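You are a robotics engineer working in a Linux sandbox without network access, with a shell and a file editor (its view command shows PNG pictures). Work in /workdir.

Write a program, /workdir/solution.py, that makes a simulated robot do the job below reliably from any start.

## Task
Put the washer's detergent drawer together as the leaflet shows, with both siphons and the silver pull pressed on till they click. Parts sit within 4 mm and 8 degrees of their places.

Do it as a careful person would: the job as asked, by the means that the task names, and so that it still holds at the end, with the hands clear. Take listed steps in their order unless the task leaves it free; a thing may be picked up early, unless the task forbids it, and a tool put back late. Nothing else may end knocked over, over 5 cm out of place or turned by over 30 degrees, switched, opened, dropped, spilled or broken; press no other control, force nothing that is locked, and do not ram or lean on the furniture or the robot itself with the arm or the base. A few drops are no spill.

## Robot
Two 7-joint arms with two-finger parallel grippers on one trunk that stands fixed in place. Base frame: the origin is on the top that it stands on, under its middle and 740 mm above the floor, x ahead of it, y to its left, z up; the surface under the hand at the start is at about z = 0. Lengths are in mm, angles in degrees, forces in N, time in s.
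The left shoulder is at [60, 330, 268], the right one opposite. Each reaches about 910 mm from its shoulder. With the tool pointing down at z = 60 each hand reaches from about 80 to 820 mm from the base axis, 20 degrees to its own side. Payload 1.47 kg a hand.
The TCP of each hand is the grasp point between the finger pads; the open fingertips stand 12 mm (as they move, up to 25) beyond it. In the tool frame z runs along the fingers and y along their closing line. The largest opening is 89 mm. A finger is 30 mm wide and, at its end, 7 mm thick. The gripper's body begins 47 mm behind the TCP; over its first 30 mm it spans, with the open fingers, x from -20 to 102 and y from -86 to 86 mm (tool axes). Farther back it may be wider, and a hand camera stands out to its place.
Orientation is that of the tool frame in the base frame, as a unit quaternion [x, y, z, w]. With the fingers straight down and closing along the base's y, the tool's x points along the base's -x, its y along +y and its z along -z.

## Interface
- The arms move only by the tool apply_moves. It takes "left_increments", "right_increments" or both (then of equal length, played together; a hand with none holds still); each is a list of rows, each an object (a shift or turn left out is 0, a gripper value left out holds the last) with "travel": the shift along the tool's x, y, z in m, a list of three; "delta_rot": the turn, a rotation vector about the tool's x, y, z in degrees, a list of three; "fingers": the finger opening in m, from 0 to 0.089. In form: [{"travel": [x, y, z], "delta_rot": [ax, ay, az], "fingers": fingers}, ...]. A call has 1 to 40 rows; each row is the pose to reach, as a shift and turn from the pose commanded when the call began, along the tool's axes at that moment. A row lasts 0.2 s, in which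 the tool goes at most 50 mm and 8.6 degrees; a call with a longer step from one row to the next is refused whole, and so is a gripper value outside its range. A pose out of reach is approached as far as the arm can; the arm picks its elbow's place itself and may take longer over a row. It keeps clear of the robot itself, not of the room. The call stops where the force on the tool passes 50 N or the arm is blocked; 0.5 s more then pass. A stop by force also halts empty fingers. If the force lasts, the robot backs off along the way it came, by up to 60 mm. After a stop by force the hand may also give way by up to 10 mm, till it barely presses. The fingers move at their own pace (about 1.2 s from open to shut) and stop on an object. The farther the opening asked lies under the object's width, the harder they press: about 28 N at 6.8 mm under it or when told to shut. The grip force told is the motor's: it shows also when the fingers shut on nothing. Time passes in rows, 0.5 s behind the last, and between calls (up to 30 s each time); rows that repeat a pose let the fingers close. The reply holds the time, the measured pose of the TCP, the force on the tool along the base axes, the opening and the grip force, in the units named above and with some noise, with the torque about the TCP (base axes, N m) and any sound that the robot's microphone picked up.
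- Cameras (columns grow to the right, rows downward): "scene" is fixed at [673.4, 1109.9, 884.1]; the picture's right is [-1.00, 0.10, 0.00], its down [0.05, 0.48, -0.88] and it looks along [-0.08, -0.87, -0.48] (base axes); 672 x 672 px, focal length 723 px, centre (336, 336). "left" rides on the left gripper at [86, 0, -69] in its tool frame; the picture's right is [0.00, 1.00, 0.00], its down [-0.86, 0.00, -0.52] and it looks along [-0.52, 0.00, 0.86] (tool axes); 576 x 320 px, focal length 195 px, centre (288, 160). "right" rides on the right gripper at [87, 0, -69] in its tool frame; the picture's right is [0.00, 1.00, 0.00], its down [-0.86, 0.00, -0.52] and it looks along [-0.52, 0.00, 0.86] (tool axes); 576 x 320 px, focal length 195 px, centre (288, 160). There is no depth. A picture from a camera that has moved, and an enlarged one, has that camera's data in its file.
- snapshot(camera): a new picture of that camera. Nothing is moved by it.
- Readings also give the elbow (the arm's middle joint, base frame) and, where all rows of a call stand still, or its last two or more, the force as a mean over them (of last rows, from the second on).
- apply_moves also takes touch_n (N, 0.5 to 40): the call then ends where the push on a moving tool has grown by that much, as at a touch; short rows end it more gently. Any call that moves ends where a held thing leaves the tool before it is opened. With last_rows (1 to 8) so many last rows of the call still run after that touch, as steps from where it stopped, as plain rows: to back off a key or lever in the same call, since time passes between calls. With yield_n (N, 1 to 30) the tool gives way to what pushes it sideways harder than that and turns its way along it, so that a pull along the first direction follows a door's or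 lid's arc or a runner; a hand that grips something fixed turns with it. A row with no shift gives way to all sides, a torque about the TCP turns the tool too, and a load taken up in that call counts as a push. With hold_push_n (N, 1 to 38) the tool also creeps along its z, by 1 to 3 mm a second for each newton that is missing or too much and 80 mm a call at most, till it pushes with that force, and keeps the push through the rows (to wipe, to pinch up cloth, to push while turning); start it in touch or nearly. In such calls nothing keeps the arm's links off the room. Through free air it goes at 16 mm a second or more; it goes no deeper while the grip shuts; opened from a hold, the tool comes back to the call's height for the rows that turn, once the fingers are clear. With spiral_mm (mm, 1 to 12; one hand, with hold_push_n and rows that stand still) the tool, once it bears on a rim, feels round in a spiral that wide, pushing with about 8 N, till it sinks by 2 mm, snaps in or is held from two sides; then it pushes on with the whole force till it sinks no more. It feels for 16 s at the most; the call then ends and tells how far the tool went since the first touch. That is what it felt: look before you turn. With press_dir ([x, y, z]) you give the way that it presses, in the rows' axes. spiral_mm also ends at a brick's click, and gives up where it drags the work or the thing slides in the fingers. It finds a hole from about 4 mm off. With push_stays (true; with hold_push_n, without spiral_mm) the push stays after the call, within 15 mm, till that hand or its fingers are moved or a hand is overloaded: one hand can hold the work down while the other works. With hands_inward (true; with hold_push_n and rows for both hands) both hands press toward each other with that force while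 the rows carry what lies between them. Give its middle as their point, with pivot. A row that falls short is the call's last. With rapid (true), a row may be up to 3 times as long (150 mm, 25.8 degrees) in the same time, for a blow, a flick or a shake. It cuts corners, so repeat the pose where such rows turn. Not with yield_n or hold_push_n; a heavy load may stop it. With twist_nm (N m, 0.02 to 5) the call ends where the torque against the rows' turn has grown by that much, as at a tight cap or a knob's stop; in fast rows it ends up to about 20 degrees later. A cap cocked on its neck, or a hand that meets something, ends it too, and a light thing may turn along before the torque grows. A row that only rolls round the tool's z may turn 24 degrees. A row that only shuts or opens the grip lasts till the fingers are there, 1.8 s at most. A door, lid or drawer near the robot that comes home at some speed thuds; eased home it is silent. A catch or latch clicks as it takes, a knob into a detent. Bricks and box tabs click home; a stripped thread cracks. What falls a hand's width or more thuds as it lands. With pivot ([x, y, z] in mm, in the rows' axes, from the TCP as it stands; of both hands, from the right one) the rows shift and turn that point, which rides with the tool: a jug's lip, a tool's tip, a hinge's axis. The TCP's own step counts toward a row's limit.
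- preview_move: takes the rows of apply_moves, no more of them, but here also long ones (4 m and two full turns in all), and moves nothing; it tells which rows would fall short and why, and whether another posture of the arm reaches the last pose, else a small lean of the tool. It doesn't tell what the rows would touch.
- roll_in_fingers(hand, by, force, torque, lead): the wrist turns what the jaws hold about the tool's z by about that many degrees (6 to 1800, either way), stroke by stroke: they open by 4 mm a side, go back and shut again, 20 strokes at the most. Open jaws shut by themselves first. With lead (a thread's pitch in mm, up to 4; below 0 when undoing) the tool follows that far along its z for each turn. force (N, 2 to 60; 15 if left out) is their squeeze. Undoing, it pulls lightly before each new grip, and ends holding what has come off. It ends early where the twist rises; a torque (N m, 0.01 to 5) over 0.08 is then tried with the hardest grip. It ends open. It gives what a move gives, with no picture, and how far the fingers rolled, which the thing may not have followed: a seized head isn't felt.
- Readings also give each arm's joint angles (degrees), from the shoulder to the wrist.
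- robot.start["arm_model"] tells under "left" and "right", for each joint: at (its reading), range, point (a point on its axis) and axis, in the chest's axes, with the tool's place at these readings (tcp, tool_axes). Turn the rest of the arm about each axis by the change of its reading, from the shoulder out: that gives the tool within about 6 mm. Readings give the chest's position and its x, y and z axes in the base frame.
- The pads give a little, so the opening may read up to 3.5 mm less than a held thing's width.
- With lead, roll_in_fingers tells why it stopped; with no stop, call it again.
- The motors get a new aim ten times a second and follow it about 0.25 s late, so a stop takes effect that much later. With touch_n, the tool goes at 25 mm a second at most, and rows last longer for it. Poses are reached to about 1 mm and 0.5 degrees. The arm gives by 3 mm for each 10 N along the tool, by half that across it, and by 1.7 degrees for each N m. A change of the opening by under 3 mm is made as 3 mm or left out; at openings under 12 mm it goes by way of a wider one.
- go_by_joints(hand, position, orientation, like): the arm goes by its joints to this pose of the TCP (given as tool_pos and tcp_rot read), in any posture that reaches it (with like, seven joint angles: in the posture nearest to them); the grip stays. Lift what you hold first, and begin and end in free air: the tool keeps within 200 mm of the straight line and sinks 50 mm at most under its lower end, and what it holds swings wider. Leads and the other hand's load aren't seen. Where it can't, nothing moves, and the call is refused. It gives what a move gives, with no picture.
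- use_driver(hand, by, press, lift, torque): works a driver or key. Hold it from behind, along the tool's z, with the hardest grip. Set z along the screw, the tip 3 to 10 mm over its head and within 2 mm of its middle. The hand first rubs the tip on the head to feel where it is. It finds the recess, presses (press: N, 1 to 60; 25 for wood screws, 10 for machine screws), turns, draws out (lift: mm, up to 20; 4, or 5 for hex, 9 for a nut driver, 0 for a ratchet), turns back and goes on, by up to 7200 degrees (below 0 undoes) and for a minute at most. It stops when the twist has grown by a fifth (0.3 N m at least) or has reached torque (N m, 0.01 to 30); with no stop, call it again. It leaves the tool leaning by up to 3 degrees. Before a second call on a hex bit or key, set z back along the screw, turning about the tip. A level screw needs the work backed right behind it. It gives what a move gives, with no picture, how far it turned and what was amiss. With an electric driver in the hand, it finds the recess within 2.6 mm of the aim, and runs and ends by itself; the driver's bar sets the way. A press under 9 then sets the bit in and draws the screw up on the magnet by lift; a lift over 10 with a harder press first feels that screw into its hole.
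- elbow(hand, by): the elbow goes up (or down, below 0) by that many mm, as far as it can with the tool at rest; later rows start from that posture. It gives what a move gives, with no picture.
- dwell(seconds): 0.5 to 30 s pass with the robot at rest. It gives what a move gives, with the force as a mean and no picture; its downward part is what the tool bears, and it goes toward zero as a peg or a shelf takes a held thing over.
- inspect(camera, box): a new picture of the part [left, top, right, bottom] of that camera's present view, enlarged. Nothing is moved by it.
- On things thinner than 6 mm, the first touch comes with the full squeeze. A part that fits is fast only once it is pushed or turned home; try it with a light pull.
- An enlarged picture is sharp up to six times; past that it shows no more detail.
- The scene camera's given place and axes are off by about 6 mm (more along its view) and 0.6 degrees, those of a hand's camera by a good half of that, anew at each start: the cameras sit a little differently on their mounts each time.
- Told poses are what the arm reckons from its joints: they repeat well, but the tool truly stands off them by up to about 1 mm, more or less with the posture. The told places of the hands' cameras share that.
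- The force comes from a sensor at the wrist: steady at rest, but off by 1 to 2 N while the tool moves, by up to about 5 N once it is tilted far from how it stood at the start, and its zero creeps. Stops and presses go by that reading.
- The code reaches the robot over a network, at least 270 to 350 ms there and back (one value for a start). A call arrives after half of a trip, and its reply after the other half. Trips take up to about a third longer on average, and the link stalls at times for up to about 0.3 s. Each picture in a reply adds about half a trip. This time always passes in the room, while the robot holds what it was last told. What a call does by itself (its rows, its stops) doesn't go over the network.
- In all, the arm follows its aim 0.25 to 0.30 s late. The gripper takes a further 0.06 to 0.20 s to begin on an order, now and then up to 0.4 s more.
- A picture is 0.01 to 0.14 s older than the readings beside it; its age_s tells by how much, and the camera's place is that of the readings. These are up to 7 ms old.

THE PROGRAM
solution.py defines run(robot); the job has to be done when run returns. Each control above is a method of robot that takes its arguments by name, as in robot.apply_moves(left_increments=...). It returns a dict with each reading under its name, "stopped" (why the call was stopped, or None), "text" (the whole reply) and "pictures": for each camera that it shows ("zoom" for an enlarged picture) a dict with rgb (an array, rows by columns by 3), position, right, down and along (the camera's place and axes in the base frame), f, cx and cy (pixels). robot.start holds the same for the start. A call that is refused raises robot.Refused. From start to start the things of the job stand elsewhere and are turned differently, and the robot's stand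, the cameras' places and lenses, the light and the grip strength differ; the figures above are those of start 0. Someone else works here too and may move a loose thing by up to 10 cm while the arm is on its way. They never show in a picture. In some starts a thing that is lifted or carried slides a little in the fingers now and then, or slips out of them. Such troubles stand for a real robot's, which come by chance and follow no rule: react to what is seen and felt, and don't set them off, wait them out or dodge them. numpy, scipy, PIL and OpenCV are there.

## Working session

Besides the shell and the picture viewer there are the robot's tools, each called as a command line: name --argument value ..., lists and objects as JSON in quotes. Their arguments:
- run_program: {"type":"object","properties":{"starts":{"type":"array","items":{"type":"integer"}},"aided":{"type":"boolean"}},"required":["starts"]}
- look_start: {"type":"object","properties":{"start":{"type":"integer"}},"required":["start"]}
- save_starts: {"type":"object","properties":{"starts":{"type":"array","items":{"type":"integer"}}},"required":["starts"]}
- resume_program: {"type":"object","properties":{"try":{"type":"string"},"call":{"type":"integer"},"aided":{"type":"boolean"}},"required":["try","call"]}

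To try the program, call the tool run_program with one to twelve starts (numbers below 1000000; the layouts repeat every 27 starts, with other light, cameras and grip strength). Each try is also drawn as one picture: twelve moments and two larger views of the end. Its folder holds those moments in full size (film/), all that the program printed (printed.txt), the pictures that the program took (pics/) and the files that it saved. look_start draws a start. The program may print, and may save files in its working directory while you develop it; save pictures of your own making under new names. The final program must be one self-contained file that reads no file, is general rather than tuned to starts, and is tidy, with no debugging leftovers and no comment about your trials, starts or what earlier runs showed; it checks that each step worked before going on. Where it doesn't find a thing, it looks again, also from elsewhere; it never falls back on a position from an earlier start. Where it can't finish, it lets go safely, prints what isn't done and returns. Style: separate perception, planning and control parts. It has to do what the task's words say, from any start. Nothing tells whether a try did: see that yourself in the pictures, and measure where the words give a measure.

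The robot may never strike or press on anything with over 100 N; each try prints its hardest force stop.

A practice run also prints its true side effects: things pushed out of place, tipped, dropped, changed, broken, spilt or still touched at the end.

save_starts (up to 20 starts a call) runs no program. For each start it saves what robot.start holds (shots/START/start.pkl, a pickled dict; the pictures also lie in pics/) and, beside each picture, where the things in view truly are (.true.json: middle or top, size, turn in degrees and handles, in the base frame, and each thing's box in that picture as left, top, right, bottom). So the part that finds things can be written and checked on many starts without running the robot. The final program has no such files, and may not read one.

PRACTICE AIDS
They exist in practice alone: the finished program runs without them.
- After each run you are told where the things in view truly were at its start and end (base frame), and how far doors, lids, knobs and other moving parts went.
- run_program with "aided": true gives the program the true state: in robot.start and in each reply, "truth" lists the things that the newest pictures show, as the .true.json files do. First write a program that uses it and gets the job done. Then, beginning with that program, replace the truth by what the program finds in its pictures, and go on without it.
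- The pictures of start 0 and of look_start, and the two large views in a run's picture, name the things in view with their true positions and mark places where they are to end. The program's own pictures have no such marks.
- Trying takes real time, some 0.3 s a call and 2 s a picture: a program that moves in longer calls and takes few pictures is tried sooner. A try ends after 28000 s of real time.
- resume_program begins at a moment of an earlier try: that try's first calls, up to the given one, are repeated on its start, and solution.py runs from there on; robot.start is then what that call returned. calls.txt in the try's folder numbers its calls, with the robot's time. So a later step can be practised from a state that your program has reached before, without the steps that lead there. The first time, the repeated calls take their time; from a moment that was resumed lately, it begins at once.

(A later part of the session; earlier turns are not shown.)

run_program --starts '[1]'

```text
start 1: the program ran to its end; ended at 64 s after 47 calls; force stops 0; side effects: none; picture: runs/011_start1/film.png
truly, at the start (base frame, mm): detergent drawer shell middle [542.0, 7.0, 20.0], turned 86.0 degrees; teal flap middle [604.0, -199.0, 35.0], turned 92.0 degrees; dark sieve middle [607.0, -299.0, 35.0], turned 92.0 degrees; orange flap middle [615.0, 195.0, 35.0], turned 90.0 degrees; gel cup middle [481.0, 216.0, 32.0], turned -180.0 degrees; slotted cover middle [455.0, 295.0, 27.0], turned 90.0 degrees; release catch middle [657.0, 159.0, 32.0], turned -53.0 degrees; drawer front panel middle [432.0, -255.0, 43.0], turned 92.0 degrees; blue siphon middle [671.0, 273.0, 14.0], turned -55.0 degrees; pink siphon middle [562.0, 166.0, 20.0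], turned -49.0 degrees; silver drawer pull middle [507.0, -195.0, 19.0], turned -147.0 degrees; insert board middle [530.0, 245.0, 11.0], turned 90.0 degrees; detergent drawer leaflet middle [212.0, 45.0, 133.0], turned 85.0 degrees; panel board middle [531.0, -252.0, 11.0], turned 92.0 degrees
truly, at the end (base frame, mm): detergent drawer shell middle [542.0, 7.0, 20.0], turned 86.0 degrees; teal flap middle [604.0, -199.0, 35.0], turned 92.0 degrees; dark sieve middle [607.0, -299.0, 35.0], turned 92.0 degrees; orange flap middle [615.0, 195.0, 35.0], turned 90.0 degrees; gel cup middle [481.0, 216.0, 32.0], turned -180.0 degrees; slotted cover middle [455.0, 295.0, 27.0], turned 90.0 degrees; release catch middle [657.0, 159.0, 32.0], turned -53.0 degrees; drawer front panel middle [432.0, -255.0, 43.0], turned 92.0 degrees; blue siphon middle [671.0, 273.0, 14.0], turned -55.0 degrees; pink siphon middle [562.0, 166.0, 20.0], turned -49.0 degrees; silver drawer pull middle [507.0, -195.0, 19.0], turned -147.0 degrees; insert board middle [530.0, 245.0, 11.0], turned 90.0 degrees; detergent drawer leaflet middle [212.0, 45.0, 133.0], turned 85.0 degrees; panel board middle [531.0, -252.0, 11.0], turned 92.0 degrees
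[560.1  99.7 149.7]
(0, 0, 0) (0, 0, 0) -> [ 0.2  0.5 -0.2] then [ 0.2  0.5 -0.1] [0. 0. 0.] [-0.3, -0.3, 0.1]
(0, 0, 0) (0, 0, 0) -> [0. 0. 0.] then [0. 0. 0.] [0. 0. 0.] [-0.3, -0.5, 0.1]
(0, 0, 0) (0, 0, 0) -> [0. 0. 0.] then [0. 0. 0.] [0. 0. 0.] [-0.3, -0.5, 0.1]
(0.3, 0, 0) (0, 0, 0) -> [0. 0. 0.] then [0. 0. 0.] [0. 0. 0.] [-0.1, -0.4, 0.1]
(0.3, 0, 0) (0, 0, 0) -> [0. 0. 0.] then [0. 0. 0.] [0. 0. 0.] [-0.3, -0.3, 0.1]
(0.3, 0, 0) (0, 0, 0) -> [ 0.8 -0.8 -0.3] then [ 0.8 -0.7 -0.3] [0. 0. 0.] [-0.1, -0.5, 0.1]
(-0.3, 0, 0) (0, 0, 0) -> [0. 0. 0.] then [0. 0. 0.] [0. 0. 0.] [-0.2, -0.3, 0.1]
(-0.3, 0, 0) (0, 0, 0) -> [-0.9  0.7  0. ] then [-0.8  0.6  0. ] [0. 0. 0.] [-0.4, -0.2, -0.1]
(-0.3, 0, 0) (0, 0, 0) -> [0. 0. 0.] then [0. 0. 0.] [0. 0. 0.] [-0.2, -0.2, -0.1]
(0, 0.5, 0) (0, 0, 0) -> [0. 0. 0.] then [0. 0. 0.] [0. 0. 0.] [-0.2, -0.1, -0.2]
(0, -0.5, 0) (0, 0, 0) -> [0. 0. 0.] then [0. 0. 0.] [0. 0. 0.] [-0.4, -0.1, -0.1]
(0, 1, 0) (0, 0, 0) -> [0. 0. 0.] then [0. 0. 0.] [0. 0. 0.] [-0.3, -0.2, -0.2]
(0, -1, 0) (0, 0, 0) -> [0. 0. 0.] then [0. 0. 0.] [0. 0. 0.] [-0.4, -0.2, 0.0]
(0, 0, 1) (0, 0, 0) -> [-0.1 -0.1  1.1] then [-0.1 -0.1  1. ] [0. 0. 0.] [-0.5, -0.5, 0.1]
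(0, 0, -1) (0, 0, 0) -> [ 0.   0.  -0.9] then [ 0.   0.  -0.8] [0. 0. 0.] [-0.5, -0.1, -0.2]
(0, 0, 0) (0, 0, 0.3) -> [ 0.   0.  -0.1] then [-0.1  0.1  0. ] [ 0.   -0.    0.46] [-0.2, -0.3, -0.1]
(0, 0, 0) (0, 0, -0.3) -> [0. 0. 0.] then [0. 0. 0.] [-0.    0.   -0.46] [-0.1, -0.2, 0.0]
(0, 0, 0) (0, 0.3, 0) -> [ 0.1 -0.   0.1] then [0. 0. 0.] [0.46 0.34 0.  ] [0.0, -0.2, -0.3]
(0, 0, 0) (0, -0.3, 0) -> [-0.2 -0.  -0. ] then [-0.   0.   0.1] [-0.46 -0.34 -0.  ] [0.1, -0.2, -0.4]
(0, 0, 20) (0, 0, 0) -> [ 0.5   0.32 20.  ] then [ 0.4   0.32 19.7 ] [0. 0. 0.] [-0.1, -0.6, -0.5]
(0, 0, 10) (0, 0, 0) -> [-0.6  -0.04  9.9 ] then [-0.7  -0.14  9.8 ] [0. 0. 0.] [0.1, -0.4, -0.3]
(0, 0, 10) (0, 0, 0) -> [ 0.1  -0.24 10.6 ] then [ 0.   -0.24 10.4 ] [0. 0. 0.] [0.0, -0.5, -0.1]
(0, 0, -40) (0, 0, 0) -> [  0.5    0.06 -39.7 ] then [  0.6    0.06 -39.8 ] [0. 0. 0.] [0.1, 0.0, -0.1]
```

```bash
cd /workdir && ls -la && cat src/geom.py && cat src/kin.py
```

```text
total 88
drwxr-xr-x  7 agent agent 4096 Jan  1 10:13 .
drwxr-xr-x 22 root  root  4096 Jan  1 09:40 ..
-rw-r--r--  1 agent agent 2599 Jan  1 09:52 base.py
-rw-r--r--  1 agent agent 1003 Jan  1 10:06 cal8.pkl
-rw-r--r--  1 agent agent 1947 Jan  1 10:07 cal8b.pkl
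-rw-r--r--  1 agent agent  797 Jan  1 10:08 cal9.pkl
-rw-r--r--  1 agent agent 6855 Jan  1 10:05 dev.py
-rw-r--r--  1 agent agent  705 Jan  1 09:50 mont.py
drwxr-xr-x  2 agent agent 4096 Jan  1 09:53 pics
drwxr-xr-x 12 agent agent 4096 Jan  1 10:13 runs
drwxr-xr-x 32 agent agent 4096 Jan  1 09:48 shots
-rw-r--r--  1 agent agent 3607 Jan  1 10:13 solution.py
drwxr-xr-x  2 agent agent 4096 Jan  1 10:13 src
drwxr-xr-x  3 agent agent 4096 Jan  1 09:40 start0
-rw-r--r--  1 agent agent  714 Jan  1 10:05 t1.py
-rw-r--r--  1 agent agent 1716 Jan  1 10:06 t2.py
-rw-r--r--  1 agent agent 1265 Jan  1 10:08 t3.py
-rw-r--r--  1 agent agent 3872 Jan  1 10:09 t4.py
-rw-r--r--  1 agent agent  454 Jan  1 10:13 t5.py
-rw-r--r--  1 agent agent  622 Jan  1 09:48 tab.py
"""Assembles the washer's detergent drawer. Lengths are in mm, angles in degrees, poses are 4 x 4 matrices."""
import itertools
from dataclasses import dataclass, field

import cv2
import numpy as np
from scipy.spatial.transform import Rotation

cv2.setNumThreads(1)

# ======================================================================================================================
# Geometry
# ======================================================================================================================
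X, Y, Z = np.eye(3)


def unit(v):
    v = np.asarray(v, float)
    return v / np.maximum(np.linalg.norm(v, axis=-1, keepdims=True), 1e-12)


def cross(a, b):
    return a[..., [1, 2, 0]] * b[..., [2, 0, 1]] - a[..., [2, 0, 1]] * b[..., [1, 2, 0]]


def turn(axis, angle=1.0):
    """Rotation matrix of the rotation vector axis * angle."""
    return Rotation.from_rotvec(np.asarray(axis, float) * angle, degrees=True).as_matrix()


def rotvec(rot):
    return Rotation.from_matrix(rot).as_rotvec(degrees=True)


def pose(position=(0, 0, 0), rot=None):
    out = np.eye(4)
    out[:3, 3] = position
    if rot is not None:
        out[:3, :3] = rot
    return out


def inverse(t):
    return pose(-t[:3, :3].T @ t[:3, 3], t[:3, :3].T)


def apply(t, points):
    return np.asarray(points, float) @ t[:3, :3].T + t[:3, 3]


def shifted(t, by):
    return pose(t[:3, 3] + by, t[:3, :3])


def nudged(t, twist):
    """The pose shifted by twist[:3] and turned about its own origin by twist[3:], both in the outer frame."""
    return pose(t[:3, 3] + twist[:3], turn(twist[3:]) @ t[:3, :3])


def twist_between(a, b):
    return np.r_[b[:3, 3] - a[:3, 3], rotvec(b[:3, :3] @ a[:3, :3].T)]


def gap(a, b):
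    """Distance and angle between two poses."""
    twist = twist_between(a, b)
    return np.linalg.norm(twist[:3]), np.linalg.norm(twist[3:])


def yaw_of(t):
    return np.degrees(np.arctan2(t[1, 0], t[0, 0]))


class Box:
    """A block given by its extents, with edges rounded by `bevel`, optionally placed by a pose."""

    def __init__(self, xs, ys, zs, bevel=0.3, at=None):
        limits = np.sort(np.array([xs, ys, zs], float), axis=1)
        self.half = (limits[:, 1] - limits[:, 0]) / 2
        self.frame = (np.eye(4) if at is None else at) @ pose(limits.mean(axis=1))
        self.bevel = min(bevel, self.half.min())

    def planes(self):
        normals = np.vstack([self.frame[:3, :3].T, -self.frame[:3, :3].T])
        return normals, normals @ self.frame[:3, 3] + np.tile(self.half, 2)

    def distance(self, points):
        over = np.abs(apply(inverse(self.frame), points)) - self.half
        return np.linalg.norm(np.maximum(over, 0), axis=-1) + np.minimum(over.max(axis=-1), 0)

    def skin(self, step):
        axes = [np.linspace(-h, h, int(np.ceil(2 * h / step)) + 1) for h in self.half]
        grid = np.stack(np.meshgrid(*axes), -1).reshape(-1, 3)
        return apply(self.frame, grid[(np.abs(grid) >= self.half - 1e-6).any(axis=1)])

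    def edges(self, step):
        """Rows of: centre of the rounding, tangent, both faces' normals, radius, limb side (0 for a true edge)."""
        rows, axes, r = [], self.frame[:3, :3].T, self.bevel
        for k, (a, b) in itertools.product(range(3), itertools.product((-1, 1), repeat=2)):
            i, j = (k + 1) % 3, (k + 2) % 3
            count = int(2 * self.half[k] / step + 0.77)
            for s in ((np.arange(count) + 0.5) / max(count, 1) * 2 - 1) * (self.half[k] - r):
                centre = s * axes[k] + a * (self.half[i] - r) * axes[i] + b * (self.half[j] - r) * axes[j]
                rows.append(np.r_[self.frame[:3, 3] + centre, axes[k], a * axes[i], b * axes[j], r, 0])
        return rows


class Rod:
    """An upright cylinder."""

    def __init__(self, x, y, radius, zs, bevel=0.3):
        self.centre = np.array([x, y, np.mean(zs)])
        self.radius, self.half, self.bevel = radius, abs(zs[1] - zs[0]) / 2, bevel

    @staticmethod
    def _ring(count):
        angles = np.arange(count) * 2 * np.pi / count
        return np.c_[np.cos(angles), np.sin(angles), 0 * angles]

    def planes(self):
        normals = np.vstack([self._ring(12), Z, -Z])
        return normals, normals @ self.centre + np.r_[np.full(12, 0.965 * self.radius), self.half, self.half]

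    def distance(self, points):
        d = points - self.centre
        over = np.stack([np.hypot(d[..., 0], d[..., 1]) - self.radius, np.abs(d[..., 2]) - self.half], -1)
        return np.linalg.norm(np.maximum(over, 0), axis=-1) + np.minimum(over.max(axis=-1), 0)

    def skin(self, step):
        ring = self._ring(max(8, int(2 * np.pi * self.radius / step))) * self.radius
        heights = np.linspace(-self.half, self.half, int(np.ceil(2 * self.half / step)) + 1)
        return self.centre + np.vstack([ring + h * Z for h in heights] + [self.half * Z, -self.half * Z])

    def edges(self, step):
        rows, r = [], self.bevel
        for out, end in itertools.product(self._ring(2 * int(np.pi * self.radius / step + 3.77)), (-1, 1)):
            centre = self.centre + (self.radius - r) * out + end * (self.half - r) * Z
            rows.append(np.r_[centre, cross(Z, out), out, end * Z, r, 0])
        count = int(2 * self.half / step + 0.77)
        for s, side in itertools.product(((np.arange(count) + 0.5) / count * 2 - 1) * (self.half - r), (-1, 1)):
            rows.append(np.r_[self.centre + s * Z, Z, X, Y, self.radius, side])
        return rows


class Shape:
    """A union of convex solids."""

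    def __init__(self, solids, step=3.0):
        self.solids, self.step = solids, step
        planes = [s.planes() for s in solids]
        self.normals = np.vstack([n for n, _ in planes]).astype(np.float32)
        self.offsets = np.concatenate([d for _, d in planes]).astype(np.float32)
        self.first_plane = np.cumsum([0] + [len(d) for _, d in planes[:-1]])
        self.skin = np.vstack([s.skin(6.0) for s in solids])
        self.low, self.high = self.skin.min(axis=0), self.skin.max(axis=0)
        self.middle = (self.low + self.high) / 2
        self.radius = np.linalg.norm(self.skin - self.middle, axis=1).max()
        self._edges = None

    def distance(self, points):
        return np.min([s.distance(points) for s in self.solids], axis=0)

    @property
    def edges(self):
        """Samples of the convex edges and round limbs that lie on the union's surface."""
        if self._edges is None:
            rows = np.array([row for s in self.solids for row in s.edges(self.step)])
            centre, n1, n2, r, limb = rows[:, :3], rows[:, 6:9], rows[:, 9:12], rows[:, 12:13], rows[:, 13] != 0
            corner = centre + r * (n1 + n2)
            beside = [corner + 0.1 * (a * n1 + b * n2) for a, b in ((1, 1), (1, -1), (-1, 1))]
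            free = np.all([self.distance(p) > 0 for p in beside], axis=0)
            self._edges = rows[np.where(limb, self.distance(centre + (r + 0.1) * X) > 0, free)]
        return self._edges

    def pierced(self, eye, points, beyond=False):
        """Whether the lines of sight from eye to the points (or on past them) pass through the shape."""
        room = self.offsets - self.normals @ eye.astype(np.float32)
        rate = (points - eye).astype(np.float32) @ self.normals.T
        with np.errstate(divide="ignore", invalid="ignore"):
            at = room / rate
        enter = np.maximum.reduceat(np.where(rate < 0, at, 0), self.first_plane, axis=1)
        leave = np.minimum.reduceat(np.where(rate >= 0, at, np.inf), self.first_plane, axis=1)
        return (np.maximum(enter, 0) < np.minimum(leave, np.inf if beyond else 1)).any(axis=1)

    def visible_edges(self, eye):
        """Points, tangents and outward directions of the edges seen from eye, and which of them are outline."""
        e = self.edges
        centre, tangent, n1, n2, r, side = e[:, :3], e[:, 3:6], e[:, 6:9], e[:, 9:12], e[:, 12:13], e[:, 13]
        sight = unit(eye - centre)
        across = unit(cross(tangent, sight))
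        f1, f2, limb = (n1 * sight).sum(1), (n2 * sight).sum(1), side != 0
        across *= np.where(limb, side, np.sign((across * (n1 + n2)).sum(1)))[:, None]
        contour = limb | (f1 * f2 < 0)
        points = centre + r * np.where(contour[:, None], across, unit(n1 + n2))
        probe = np.where(limb[:, None], centre + (r + 0.2) * across, centre + (r + 0.1) * (n1 + n2))
        index = np.flatnonzero((limb | (np.maximum(f1, f2) > 0)) & (np.abs((tangent * sight).sum(1)) < 0.97))
        index = index[~self.pierced(eye, probe[index])]
        outline = contour[index] & ~self.pierced(eye, probe[index] + 0.6 * across[index], beyond=True)
        return points[index], tangent[index], across[index], outline, index


def _spin(axis, angles):
    """Rotation matrices about the y (1) or z (2) axis for an array of angles in radians."""
    i, j = (axis + 1) % 3, (axis + 2) % 3
    out = np.zeros(np.shape(angles) + (3, 3))
    out[..., axis, axis] = 1
    out[..., i, i] = out[..., j, j] = np.cos(angles)
    out[..., j, i] = np.sin(angles)
    out[..., i, j] = -out[..., j, i]
    return out


class Arm:
    """Kinematics of one arm, whose joints turn about z, y, z, y, z, y, z when it stands straight up."""

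    def __init__(self, model, chest):
        points, axes = np.array(model["point"] + [model["tcp"]]), unit(model["axis"])
        tool = np.array(model["tool_axes"]).T
        for j, reading in enumerate(model["at"]):
            undo = turn(axes[j], -reading)
            points[j + 1:] = (points[j + 1:] - points[j]) @ undo.T + points[j]
            axes[j + 1:], tool = axes[j + 1:] @ undo.T, undo @ tool
        self.signs, self.tool = np.round(axes.sum(axis=1)), np.round(tool)
        self.shoulder = points[0] + chest
        self.upper, self.fore, self.hand = points[3] - points[0], points[4] - points[3], points[7] - points[4]
        self.limits = np.array(model["range"]).T

    def forward(self, postures):
        """Tool poses and the centres of the balls that wrap the links, for an array of postures."""
        q = np.radians(postures) * self.signs
        r3 = _spin(2, q[..., 0]) @ _spin(1, q[..., 1]) @ _spin(2, q[..., 2])
        r4 = r3 @ _spin(1, q[..., 3])
        r6 = r4 @ _spin(2, q[..., 4]) @ _spin(1, q[..., 5])
        elbow = self.shoulder + r3 @ self.upper
        wrist = elbow + r4 @ self.fore
        tools = np.tile(np.eye(4), q.shape[:-1] + (1, 1))
        tools[..., :3, :3], tools[..., :3, 3] = r6 @ _spin(2, q[..., 6]) @ self.tool, wrist + r6 @ self.hand
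        balls = [self.shoulder + (elbow - self.shoulder) * s for s in (0.3, 0.65, 1)]
        balls += [wrist - r4[..., 2] * back for back in (280, 210, 140, 70, 0)]
        balls += [tools[..., :3, 3] - tools[..., :3, 2] * back for back in (260, 205, 140, 85)]
        return tools, np.stack(balls, axis=-2)

    BALL_RADII = np.array([80, 80, 85, 65, 62, 60, 60, 68, 60, 52, 58, 58])

    def inverse(self, tool, spare=6.0):
        """All postures (sampled over the last joint) that reach a tool pose and keep `spare` off the joints' ends."""
        q7 = np.radians(np.arange(-174, 175, 3.0))
        r6 = tool[:3, :3] @ self.tool.T @ _spin(2, -q7)
        wrist = tool[:3, 3] - self.shoulder - r6 @ self.hand
        a, b = np.linalg.norm(self.upper), np.linalg.norm(self.fore)
        found = []
        with np.errstate(invalid="ignore"):
            bend = np.arccos(((wrist ** 2).sum(1) - a * a - b * b) / (2 * a * b))
            q4 = bend + np.arctan2(*self.upper[::2]) - np.arctan2(*self.fore[::2])
            w4 = _spin(1, -q4) @ self.upper + self.fore
            w6 = np.einsum("nji,nj->ni", r6, wrist)
            for branch, flip in itertools.product((-1, 1), repeat=2):
                q6 = branch * np.arccos(w4[:, 2] / np.hypot(w6[:, 0], w6[:, 2])) - np.arctan2(w6[:, 0], w6[:, 2])
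                u = np.einsum("nij,nj->ni", _spin(1, q6), w6)
                q5 = np.arctan2(0, w4[:, 0]) - np.arctan2(u[:, 1], u[:, 0])
                r3 = r6 @ _spin(1, -q6) @ _spin(2, -q5) @ _spin(1, -q4)
                q1 = np.arctan2(flip * r3[:, 1, 2], flip * r3[:, 0, 2])
                q3 = np.arctan2(flip * r3[:, 2, 1], -flip * r3[:, 2, 0])
                found.append(np.c_[q1, flip * np.arccos(r3[:, 2, 2]), q3, q4, q5, q6, q7])
            q = (np.degrees(np.vstack(found)) * self.signs + 180) % 360 - 180
            return q[((q > self.limits[0] + spare) & (q < self.limits[1] - spare)).all(axis=1)]
```

```bash
cd /workdir && cat base.py && cat dev.py && cat t2.py && cat t4.py && cat tab.py && cat mont.py
```

```text
import numpy as np, json, pickle
from scipy.spatial.transform import Rotation as Rot
from PIL import Image
def Rz(a): return Rot.from_euler('z',a,degrees=True).as_matrix()
def Ry(a): return Rot.from_euler('y',a,degrees=True).as_matrix()
def Rx(a): return Rot.from_euler('x',a,degrees=True).as_matrix()
DOWN=np.diag([-1.,1,-1])
class B:
    def __init__(s,robot):
        s.r=robot; s.last=dict(robot.start); s.n=0
    def upd(s,r):
        s.last.update(r); return r
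    def pose(s,h):
        return np.array(s.last[h+'_tool_pos']),Rot.from_quat(s.last[h+'_tcp_rot']).as_matrix()
    def move(s,h,p,R,w=None,step=40,**kw):
        p0,R0=s.pose(h)
        t=R0.T@(np.array(p,float)-p0); rv=Rot.from_matrix(R0.T@R).as_rotvec(degrees=True)
        n=int(max(1,np.ceil(np.linalg.norm(t)/step),np.ceil(np.linalg.norm(rv)/8)))
        rows=[dict(travel=list(map(float,t*k/n/1000)),delta_rot=list(map(float,rv*k/n))) for k in range(1,n+1)]
        if w is not None:
            for x in rows: x['fingers']=w/1000
        return s.upd(s.r.apply_moves(**{h+'_increments':rows},**kw))
    def joints(s,h,p,R,**kw):
        return s.upd(s.r.go_by_joints(hand=h,position=[float(v) for v in p],orientation=[float(v) for v in Rot.from_matrix(R).as_quat()],**kw))
    def zoom(s,h,box,name=None):
        r=s.r.inspect(camera=h,box=[int(v) for v in (box if h=="scene" else np.clip(box,0,[576,320,576,320]))]); z=r['pictures']['zoom']
        if name:
            Image.fromarray(z['rgb']).save(name+'.png'); pickle.dump((z,r.get('truth')),open(name+'.pkl','wb'))
        return z
    def snap(s,h,name=None):
        r=s.r.snapshot(camera=h); z=r['pictures'][h]
        if name:
            Image.fromarray(z['rgb']).save(name+'.png'); pickle.dump((z,r.get('truth')),open(name+'.pkl','wb'))
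        return z
def proj(c,P):
    d=np.asarray(P,float)-c['position']; z=d@c['along']
    return np.stack([c['cx']+c['f']*(d@c['right'])/z,c['cy']+c['f']*(d@c['down'])/z],-1)
CAM_T=np.array([86.,0,-69]); CAM_R=np.array([[0,1,0],[-.8567,0,-.516],[-.516,0,.8567]]).T
def look_pose(target,dist,az,el,):
    """tool pose whose camera looks at target; az: heading of the view, el: down angle"""
    R=Rz(az)@DOWN@Ry(-(90-el-31))
    along=R@CAM_R[:,2]
    c=np.array(target,float)-dist*along
    return c-R@CAM_T,R
def zoom_at(b,h,P,half,name):
    p,R=b.pose(h)
    Rc=R@CAM_R
    c=dict(position=p+R@CAM_T,right=Rc[:,0],down=Rc[:,1],along=Rc[:,2],f=195.4,cx=288,cy=160)
    u=proj(c,P); d=(np.array(P)-c['position'])@c['along']; hh=max(26.7,half*195.4/d)
    return b.zoom(h,[u[0]-hh*1.8,u[1]-hh,u[0]+hh*1.8,u[1]+hh],name)
import pickle,glob,sys,json
import numpy as np, cv2
from PIL import Image, ImageDraw
np.set_printoptions(precision=2,suppress=True,linewidth=200)
exec(open('src/geom.py').read())
class V:
    def __init__(s,f,cal=None):
        z,s.truth=pickle.load(open(f,'rb')); s.name=f
        s.rgb=z['rgb']; s.f=z['f']; s.c=np.array([z['cx'],z['cy']])-0.5
        s.told=pose(z['position'],Rotation.from_matrix(np.c_[z['right'],z['down'],z['along']]).as_matrix())
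        s.cam=s.told if cal is None else s.told@cal
        s.img=cv2.GaussianBlur(s.rgb.astype(np.float32),(0,0),0.8)
    def project(s,P):
        q=apply(inverse(s.cam),P); return s.c+s.f*q[...,:2]/q[...,2:]
def match(v,shape,T,sig):
    eye=apply(inverse(T),v.cam[:3,3])
    P,t,o,outl,idx=shape.visible_edges(eye)
    W=apply(T,P); u=v.project(W); tt=unit(v.project(W+0.1*t@T[:3,:3].T)-u); n=np.c_[-tt[:,1],tt[:,0]]
    ok=(u[:,0]>5)&(u[:,0]<570)&(u[:,1]>5)&(u[:,1]<314)
    u,n,tt,idx=u[ok],n[ok],tt[ok],idx[ok]
    if len(u)==0: return idx,u,n,np.zeros(0)
    L=int(2.5*sig+3); s=np.arange(-L,L+1)
    pr=0
    for k in (-2,0,2):
        m=(u[:,None]+s[None,:,None]*n[:,None]+k*tt[:,None]).astype(np.float32)
        pr=pr+cv2.remap(v.img,m[...,0],m[...,1],cv2.INTER_LINEAR,borderMode=cv2.BORDER_REPLICATE)/3
    g=np.linalg.norm(pr[:,2:]-pr[:,:-2],axis=2)/2; s=s[1:-1]
    pk=np.zeros_like(g); pk[:,1:-1]=g[:,1:-1]*((g[:,1:-1]>=g[:,2:])&(g[:,1:-1]>g[:,:-2]))
    sc=pk/(pk+15)*np.exp(-s**2/2/sig**2)
    j=np.clip(sc.argmax(1),1,len(s)-2); i=np.arange(len(j))
    a,b,c=g[i,j-1],g[i,j],g[i,j+1]
    off=s[j]+np.clip(0.5*(a-c)/np.minimum(a-2*b+c,-1e-3),-1,1)
    w=pk[i,j]/(pk[i,j]+15)*(pk[i,j]>3)*(pr[i,j+1].sum(1)>60)
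    return idx,u+off[:,None]*n,n,w
def pts(shape,T,v,idx):
    eye=apply(inverse(T),v.cam[:3,3]); e=shape.edges[idx]
    centre, tangent, n1, n2, r, side = e[:, :3], e[:, 3:6], e[:, 6:9], e[:, 9:12], e[:, 12:13], e[:, 13]
    sight = unit(eye - centre); across = unit(cross(tangent, sight))
    f1, f2, limb = (n1 * sight).sum(1), (n2 * sight).sum(1), side != 0
    across *= np.where(limb, side, np.sign((across * (n1 + n2)).sum(1)))[:, None]
    contour = limb | (f1 * f2 < 0)
    return apply(T,centre + r * np.where(contour[:, None], across, unit(n1 + n2)))
def overlay(v,items,scale=2):
    im=cv2.resize(v.rgb,None,fx=scale,fy=scale,interpolation=cv2.INTER_CUBIC)
    for shape,T in items:
        P,t,o,outl,idx=shape.visible_edges(apply(inverse(T),v.cam[:3,3]))
        for u,ol in zip((v.project(apply(T,P))+.5)*scale-.5,outl):
            if abs(u).max()<5000: cv2.circle(im,tuple(int(x) for x in np.round(u*16)),14,(255,0,0) if ol else (0,255,255),-1,cv2.LINE_AA,4)
    return Image.fromarray(im)
def ortho(v,T,xs,ys,s=5,grid=10):
    """rectify onto the xy plane of T"""
    gx,gy=np.meshgrid(np.arange(xs[0],xs[1],1/s),np.arange(ys[1],ys[0],-1/s))
    u=v.project(apply(T,np.stack([gx,gy,0*gx],-1))).astype(np.float32)
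    return cv2.remap(v.rgb,u[...,0],u[...,1],cv2.INTER_CUBIC)
def gridded(im,xs,ys,s=5,grid=10):
    im=Image.fromarray(im); d=ImageDraw.Draw(im,'RGBA')
    for x in range(int(np.ceil(xs[0]/grid))*grid,int(xs[1]),grid):
        d.line([((x-xs[0])*s,0),((x-xs[0])*s,im.height)],fill=(255,0,0,70)); d.text(((x-xs[0])*s+2,2),str(x),fill=(255,0,0,255))
    for y in range(int(np.ceil(ys[0]/grid))*grid,int(ys[1]),grid):
        d.line([(0,(ys[1]-y)*s),(im.width,(ys[1]-y)*s)],fill=(255,0,0,70)); d.text((2,(ys[1]-y)*s+1),str(y),fill=(255,0,0,255))
    return im
from scipy.optimize import least_squares
def tw(x): return pose(x[:3],turn(x[3:6]))
def bundle(views,build,p0,T,cal=None,fit_cal=False,free=(),sigs=(6,3,2,1.5),view_sigma=(0.4,0.05),obj_sigma=(30,30,30,30,30,30),verbose=True):
    """views: list of groups (lists of V sharing a pose)."""
    p=dict(p0); cal=np.eye(4) if cal is None else cal
    G=len(views); dv=np.zeros((G,6)); T0=T.copy()
    for sig in sigs:
        for it in range(2):
            sh=build(**p)
            for g,grp in enumerate(views):
                for v in grp: v.cam=v.told@cal@tw(dv[g])
            M=[[match(v,sh,T,sig) for v in grp] for grp in views]
            def res(sh,T,cal,dv,gs=None):
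                out=[]
                for g,grp in enumerate(views):
                    for v,(idx,tg,n,w) in zip(grp,M[g]):
                        if gs is not None and g!=gs: out.append(None); continue
                        v.cam=v.told@cal@tw(dv[g])
                        out.append(((v.project(pts(sh,T,v,idx))-tg)*n).sum(1) if len(idx) else np.zeros(0))
                return out
            r0l=res(sh,T,cal,dv); r0=np.concatenate(r0l); w=np.concatenate([m[3] for g in M for m in g])
            J=[];pr=[];cur=[]
            E=np.eye(6)*1e-2
            for k in range(6): J.append((np.concatenate(res(sh,nudged(T,E[k]),cal,dv))-r0)/1e-2)
            pr+=list(obj_sigma); cur+=list(twist_between(T0,T))
            if fit_cal:
                for k in range(6): J.append((np.concatenate(res(sh,T,cal@tw(E[k]),dv))-r0)/1e-2)
                pr+=[4,4,4,.5,.5,.5]; cur+=list(twist_between(np.eye(4),cal))
            for n in free:
                s2=build(**{**p,n:p[n]+1e-3})
                if len(s2.edges)!=len(sh.edges): s2=build(**{**p,n:p[n]-1e-3}); d=-1e-3
                else: d=1e-3
                J.append((np.concatenate(res(s2,T,cal,dv))-r0)/d); pr.append(2); cur.append(p[n]-p0[n])
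            gi=np.concatenate([np.full(len(m[3]),g) for g,grp in enumerate(M) for m in grp])
            Jv=[(np.concatenate(res(sh,T,cal,dv+E[k]))-r0)/1e-2 for k in range(6)]
            for g in range(G):
                for k in range(6): J.append(Jv[k]*(gi==g)); pr.append(view_sigma[k//3]); cur.append(dv[g,k])
            J=np.array(J).T; P=1/np.array(pr)**2; cur=np.array(cur); x=np.zeros(len(P))
            for k in range(6):
                r=r0+J@x; ww=w/(1+(r/(0.5*sig))**2)/(0.7*sig)**2*0.3
                H=J.T@(J*ww[:,None])+np.diag(P)
                x=np.linalg.solve(H,-J.T@(ww*r0)-P*cur)
            T=nudged(T,x[:6]); o=6
            if fit_cal: cal=cal@tw(x[6:12]); o=12
            sd=np.sqrt(np.diag(np.linalg.inv(H)))
            sds={}
            for n in free: p[n]+=x[o]; sds[n]=sd[o]; o+=1
            dv+=x[o:].reshape(G,6)
        if verbose>1: print(sig,np.median(np.abs(r[w>.3])))
    for g,grp in enumerate(views):
        for v in grp: v.cam=v.told@cal@tw(dv[g])
    if verbose:
        print('med res',np.median(np.abs(r[w>.3])),'T',T[:3,3],rotvec(T[:3,:3]),'cal',twist_between(np.eye(4),cal),'dv rms',dv.std(0))
        print(' '.join(f'{n}={p[n]:.2f}({sds[n]:.2f})' for n in free))
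    return p,T,cal,dv
def medortho(views,T,xs,ys,s=5):
    st=np.array([ortho(v,T,xs,ys,s) for v in views]); st.sort(axis=0)
    n0=(st==0).sum(0); k=np.minimum(n0+(len(st)-n0)//2,len(st)-1)
    return gridded(np.take_along_axis(st,k[None],0)[0],xs,ys,s)
from mont import mont
exec(open('dev.py').read())
def shell(y1=70,y2=2,y3=-25,gap_=5.6,gt=2.5,gd=4.5,gh=38,c1=-102.5,c2=-13.5,ch=38,r1=-87,r2=-31,rt=2.5,rh=9,rl=20,lw=4,lz=29,lz0=25,
          bx=10,by=80,br=5.5,bh=32,bb=2,px=60,py=55,pr=7.5,ph=32,bfr=8.5,pfr=10.5,fh=6,tx=10,ty=25,tw_=7,tt=2,th=28,w1=-16.5,w2=36.5):
    t=3;b=.3
    S=[Box((-85,85),(-115,-115+t),(0,40),b),Box((-85,85),(115-t,115),(0,40),b),Box((-85,-85+t),(-115+t,115-t),(0,40),b),Box((85-t,85),(-115+t,115-t),(0,40),b),
       Box((-82,82),(-112,112),(0,3)),Box((w1-1.5,w1+1.5),(-112,112),(3,40)),Box((w2-1.5,w2+1.5),(-112,112),(3,40))]
    for y,(xa,xb) in ((y1,(-82,-18)),(y2,(-82,-18)),(y3,(38,82))):
        for s in (-1,1):
            for xs in ((xa,xa+gd),(xb-gd,xb)): S.append(Box(xs,(y+s*gap_/2,y+s*(gap_/2+gt)),(3,gh),.5))
    for c in (c1,c2): S.append(Box((-15,35),(c-1.5,c+1.5),(lz0,ch),.5))
    for r in (r1,r2): S.append(Box((-50-rl,-50+rl),(r-rt/2,r+rt/2),(3,rh),.5))
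    S+=[Box((-15,-15+lw),(c1+1.5,c2-1.5),(3,lz)),Box((35-lw,35),(c1+1.5,c2-1.5),(3,lz))]
    S+=[Rod(bx,by,br,(3,bh),bb),Rod(px,py,pr,(3,ph),bb),Rod(bx,by,bfr,(3,fh)),Rod(px,py,pfr,(3,fh)),Box((tx-tw_,tx+tw_),(ty-tt,ty+tt),(3,th),.8)]
    return Shape(S,2.0)
if __name__=='__main__':
    import inspect
    p0={k:v.default for k,v in inspect.signature(shell).parameters.items()}
    G=[[V(f) for f in sorted(glob.glob(f'runs/008_start1/s{k:02d}_?.pkl'))] for k in range(11)]
    T,cal,dv=pickle.load(open('cal8.pkl','rb'))
    p,T,cal,dv=bundle(G,shell,p0,T,cal,fit_cal=True,sigs=(4,3,2,1.5),free=list(p0),verbose=2)
    pickle.dump((T,cal,dv,p),open('cal8b.pkl','wb'))
    sh=shell(**p)
    mont([overlay(G[k][j],[(sh,T)],1.7) for k,j in ((7,0),(7,2),(4,1),(10,3))],'pics/m.png',2)
exec(open('dev.py').read())
import inspect
C=pickle.load(open('cal9.pkl','rb'))
def siphon(r=8.5,R=10.5,h=38,H=48,b=1.5): return Shape([Rod(0,0,r,(0,h),.2),Rod(0,0,R,(h,H),b)],1.5)
def siphon2(r=10.5,R=12.5,h=38,H=48,b=1.5): return siphon(r,R,h,H,b)
def catch(a=11,c=6,A=13,B=8,h=36,H=48,b=1.5,sa=7.6,sb=2.6): return Shape([Box((-a,a),(sb,c),(0,h),.3),Box((-a,a),(-sb,-c),(0,h),.3),Box((sa,a),(-sb,sb),(0,h),.3),Box((-sa,-a),(-sb,sb),(0,h),.3),Box((-A,A),(-B,B),(h,H),b)],1.5)
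def flap(a=21,t=2,H=53,b=.8): return Shape([Box((-a,a),(-t,t),(0,H),b)],1.5)
def flap2(a=31,t=2,H=53,b=.8): return flap(a,t,H,b)
def cup(a=30.5,c=25,H=48,t=3,b=1.4): return Shape([Box((-a,a),(c-t,c),(0,H),b),Box((-a,a),(-c,-c+t),(0,H),b),Box((a-t,a),(-c+t,c-t),(0,H),b),Box((-a,-a+t),(-c+t,c-t),(0,H),b),Box((-a+t,a-t),(-c+t,c-t),(0,3))],1.5)
def cover(a=24.5,c=42.5,t=3,ha=3,hc=15,H=22,b=1): return Shape([Box((-a,a),(-c,c),(0,t),.3),Box((-ha,ha),(-hc,hc),(t,H),b)],1.5)
def panel(a=95,t=14,H=70,n=50,nz=58,b=1.5,h0=55,h1=80,hz=45,hz0=20,hy=22,hy0=18,hb=40):
    S=[Box((-a,a),(-t,0),(0,nz),b),Box((-a,-n),(-t,0),(nz,H),b),Box((n,a),(-t,0),(nz,H),b)]
    for s in (-1,1): S+=[Box((s*h0,s*h1),(0,hy-14),(hb,hz),.5),Box((s*h0,s*h1),(hy0-14,hy-14),(hz0,hb),.5)]
    return Shape(S,2)
def pull(a=49,c=11,H=22,g=7.5,gz=10,la=41,ly=21,lz0=17,lz1=22,b=1):
    return Shape([Box((-a,a),(-c,c),(gz,H),b),Box((-a,a),(g,c),(0,gz),.3),Box((-a,a),(-g,-c),(0,gz),.3),Box((-la,la),(-c,-ly),(lz0,lz1),b)],2)
def T_of(c,yaw,mid,R=np.eye(3)): R=turn(Z,yaw)@R; return pose(np.array(c)-R@np.array(mid),R)
def init(build,s,name,h,c,cands,mid):
    ks=range(9) if h=='left' else (0,1,2,7,8)
    G=[[V(f'runs/009_start{s}/{name}_{k}.pkl',C[s,h])] for k in ks]
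    sh=build(); best=[]
    for R in cands:
        T=T_of(c,0,mid,R); sc=np.mean(np.concatenate([(lambda m:m[3]*np.exp(-(((g[0].project(pts(sh,T,g[0],m[0]))-m[1])*m[2]).sum(1)/6)**2) if len(m[0]) else np.zeros(0))(match(g[0],sh,T,6)) for g in G]))
        best.append((sc,T))
    T=max(best,key=lambda x:x[0])[1]
    p0={k:v.default for k,v in inspect.signature(build).parameters.items()}
    _,T,_,_=bundle(G,build,p0,T,C[s,h],sigs=(12,8,5),verbose=0,view_sigma=(.2,.02))
    p,T,_,_=bundle(G,build,p0,T,C[s,h],sigs=(8,6,4,3,2),free=list(p0),view_sigma=(.2,.02))
    return [overlay(g[0],[(build(**p),T)],1) for g in G]
if __name__=='__main__':
    lying=lambda t:[turn(Z,a)@turn(X,t)@turn(Z,b) for a in range(0,360,6) for b in (0,)]
    ims=[]
    which=sys.argv[1:]
    if 'a' in which:
        print('blue'); ims+=init(siphon,1,'bluesiphon','left',(670.5,273,14),lying(75),(0,0,24))[3:4]
        print('pink'); ims+=init(siphon2,1,'pinksiphon','left',(561,166,20),lying(87),(0,0,24))[5:6]
        print('catch'); ims+=init(catch,2,'releasecatch','left',(698,355,7),lying(87),(0,0,24))[2:9:6]
        print('orange'); ims+=init(flap,1,'orangeflap','left',(614,195,34.5),[turn(Z,90)],(0,0,26.5))[6:7]
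        print('teal'); ims+=init(flap2,1,'tealflap','right',(604,-199,34.5),[turn(Z,92)],(0,0,26.5))[1:2]
        print('sieve'); ims+=init(flap2,1,'darksieve','right',(607,-299,34.5),[turn(Z,92)],(0,0,26.5))[1:2]
        print('cup'); ims+=init(cup,1,'gelcup','left',(480,216,32),[turn(Z,0)],(0,0,24))[2:3]
        print('cover'); ims+=init(cover,1,'slottedcover','left',(454,295,27),[turn(Z,90)],(0,0,11))[6:7]
    if 'b' in which:
        print('panel'); ims+=init(panel,1,'drawerfrontpanel','right',(432,-255,43),[turn(Z,92)],(0,-3,35))[1:3]
        print('panel'); ims+=init(panel,2,'drawerfrontpanel','right',(530,-221,43),[turn(Z,91)],(0,-3,35))[1:5]
        print('pull'); ims+=init(pull,1,'silverdrawerpull','right',(507,-195,19),[turn(Z,-147),turn(Z,33)],(0,-5,11))[1:4:2]
        print('pull'); ims+=init(pull,2,'silverdrawerpull','right',(676,-265,16),[turn(Z,-95+a)@turn(X,-90) for a in (0,180)],(0,-5,11))[:4]
    mont(ims,'pics/m.png',3)
import json,glob,pickle,collections
T={}
for s in range(30):
    d={}
    for c in ['scene','left','right']:
        for t in json.load(open(f'shots/{s}/pics/000_{c}.true.json'))['things']:
            d[t['name']]=t
    T[s]=d
names=sorted({n for d in T.values() for n in d})
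print(names)
for n in names:
    print(n)
    for s in range(28):
        t=T[s].get(n)
        if t: print('  ',s,*[int(v) for v in t['centre']],'|',*[int(v) for v in t['size']],'|',int(t['yaw']),t['tilt'],*[int(v) for v in t['foot_top_z']], {k:v for k,v in t.items() if k not in('name','centre','size','yaw','tilt','foot_top_z','box')} or '')
import sys
from PIL import Image, ImageDraw
def mont(files,out,cols,size=None,labels=None):
    ims=[Image.open(f).convert('RGB') if isinstance(f,str) else f for f in files]
    if size: ims=[i.resize((size,int(i.height*size/i.width)),Image.LANCZOS) for i in ims]
    w=max(i.width for i in ims);h=max(i.height for i in ims)
    rows=(len(ims)+cols-1)//cols
    M=Image.new('RGB',(w*cols,h*rows))
    d=ImageDraw.Draw(M)
    for k,i in enumerate(ims):
        M.paste(i,(k%cols*w,k//cols*h))
        d.text((k%cols*w+3,k//cols*h+3),str(labels[k]) if labels else str(k),fill=(255,255,0))
    M.save(out)
if __name__=='__main__':
    mont(sys.argv[4:],sys.argv[1],int(sys.argv[2]),int(sys.argv[3]) or None)
```

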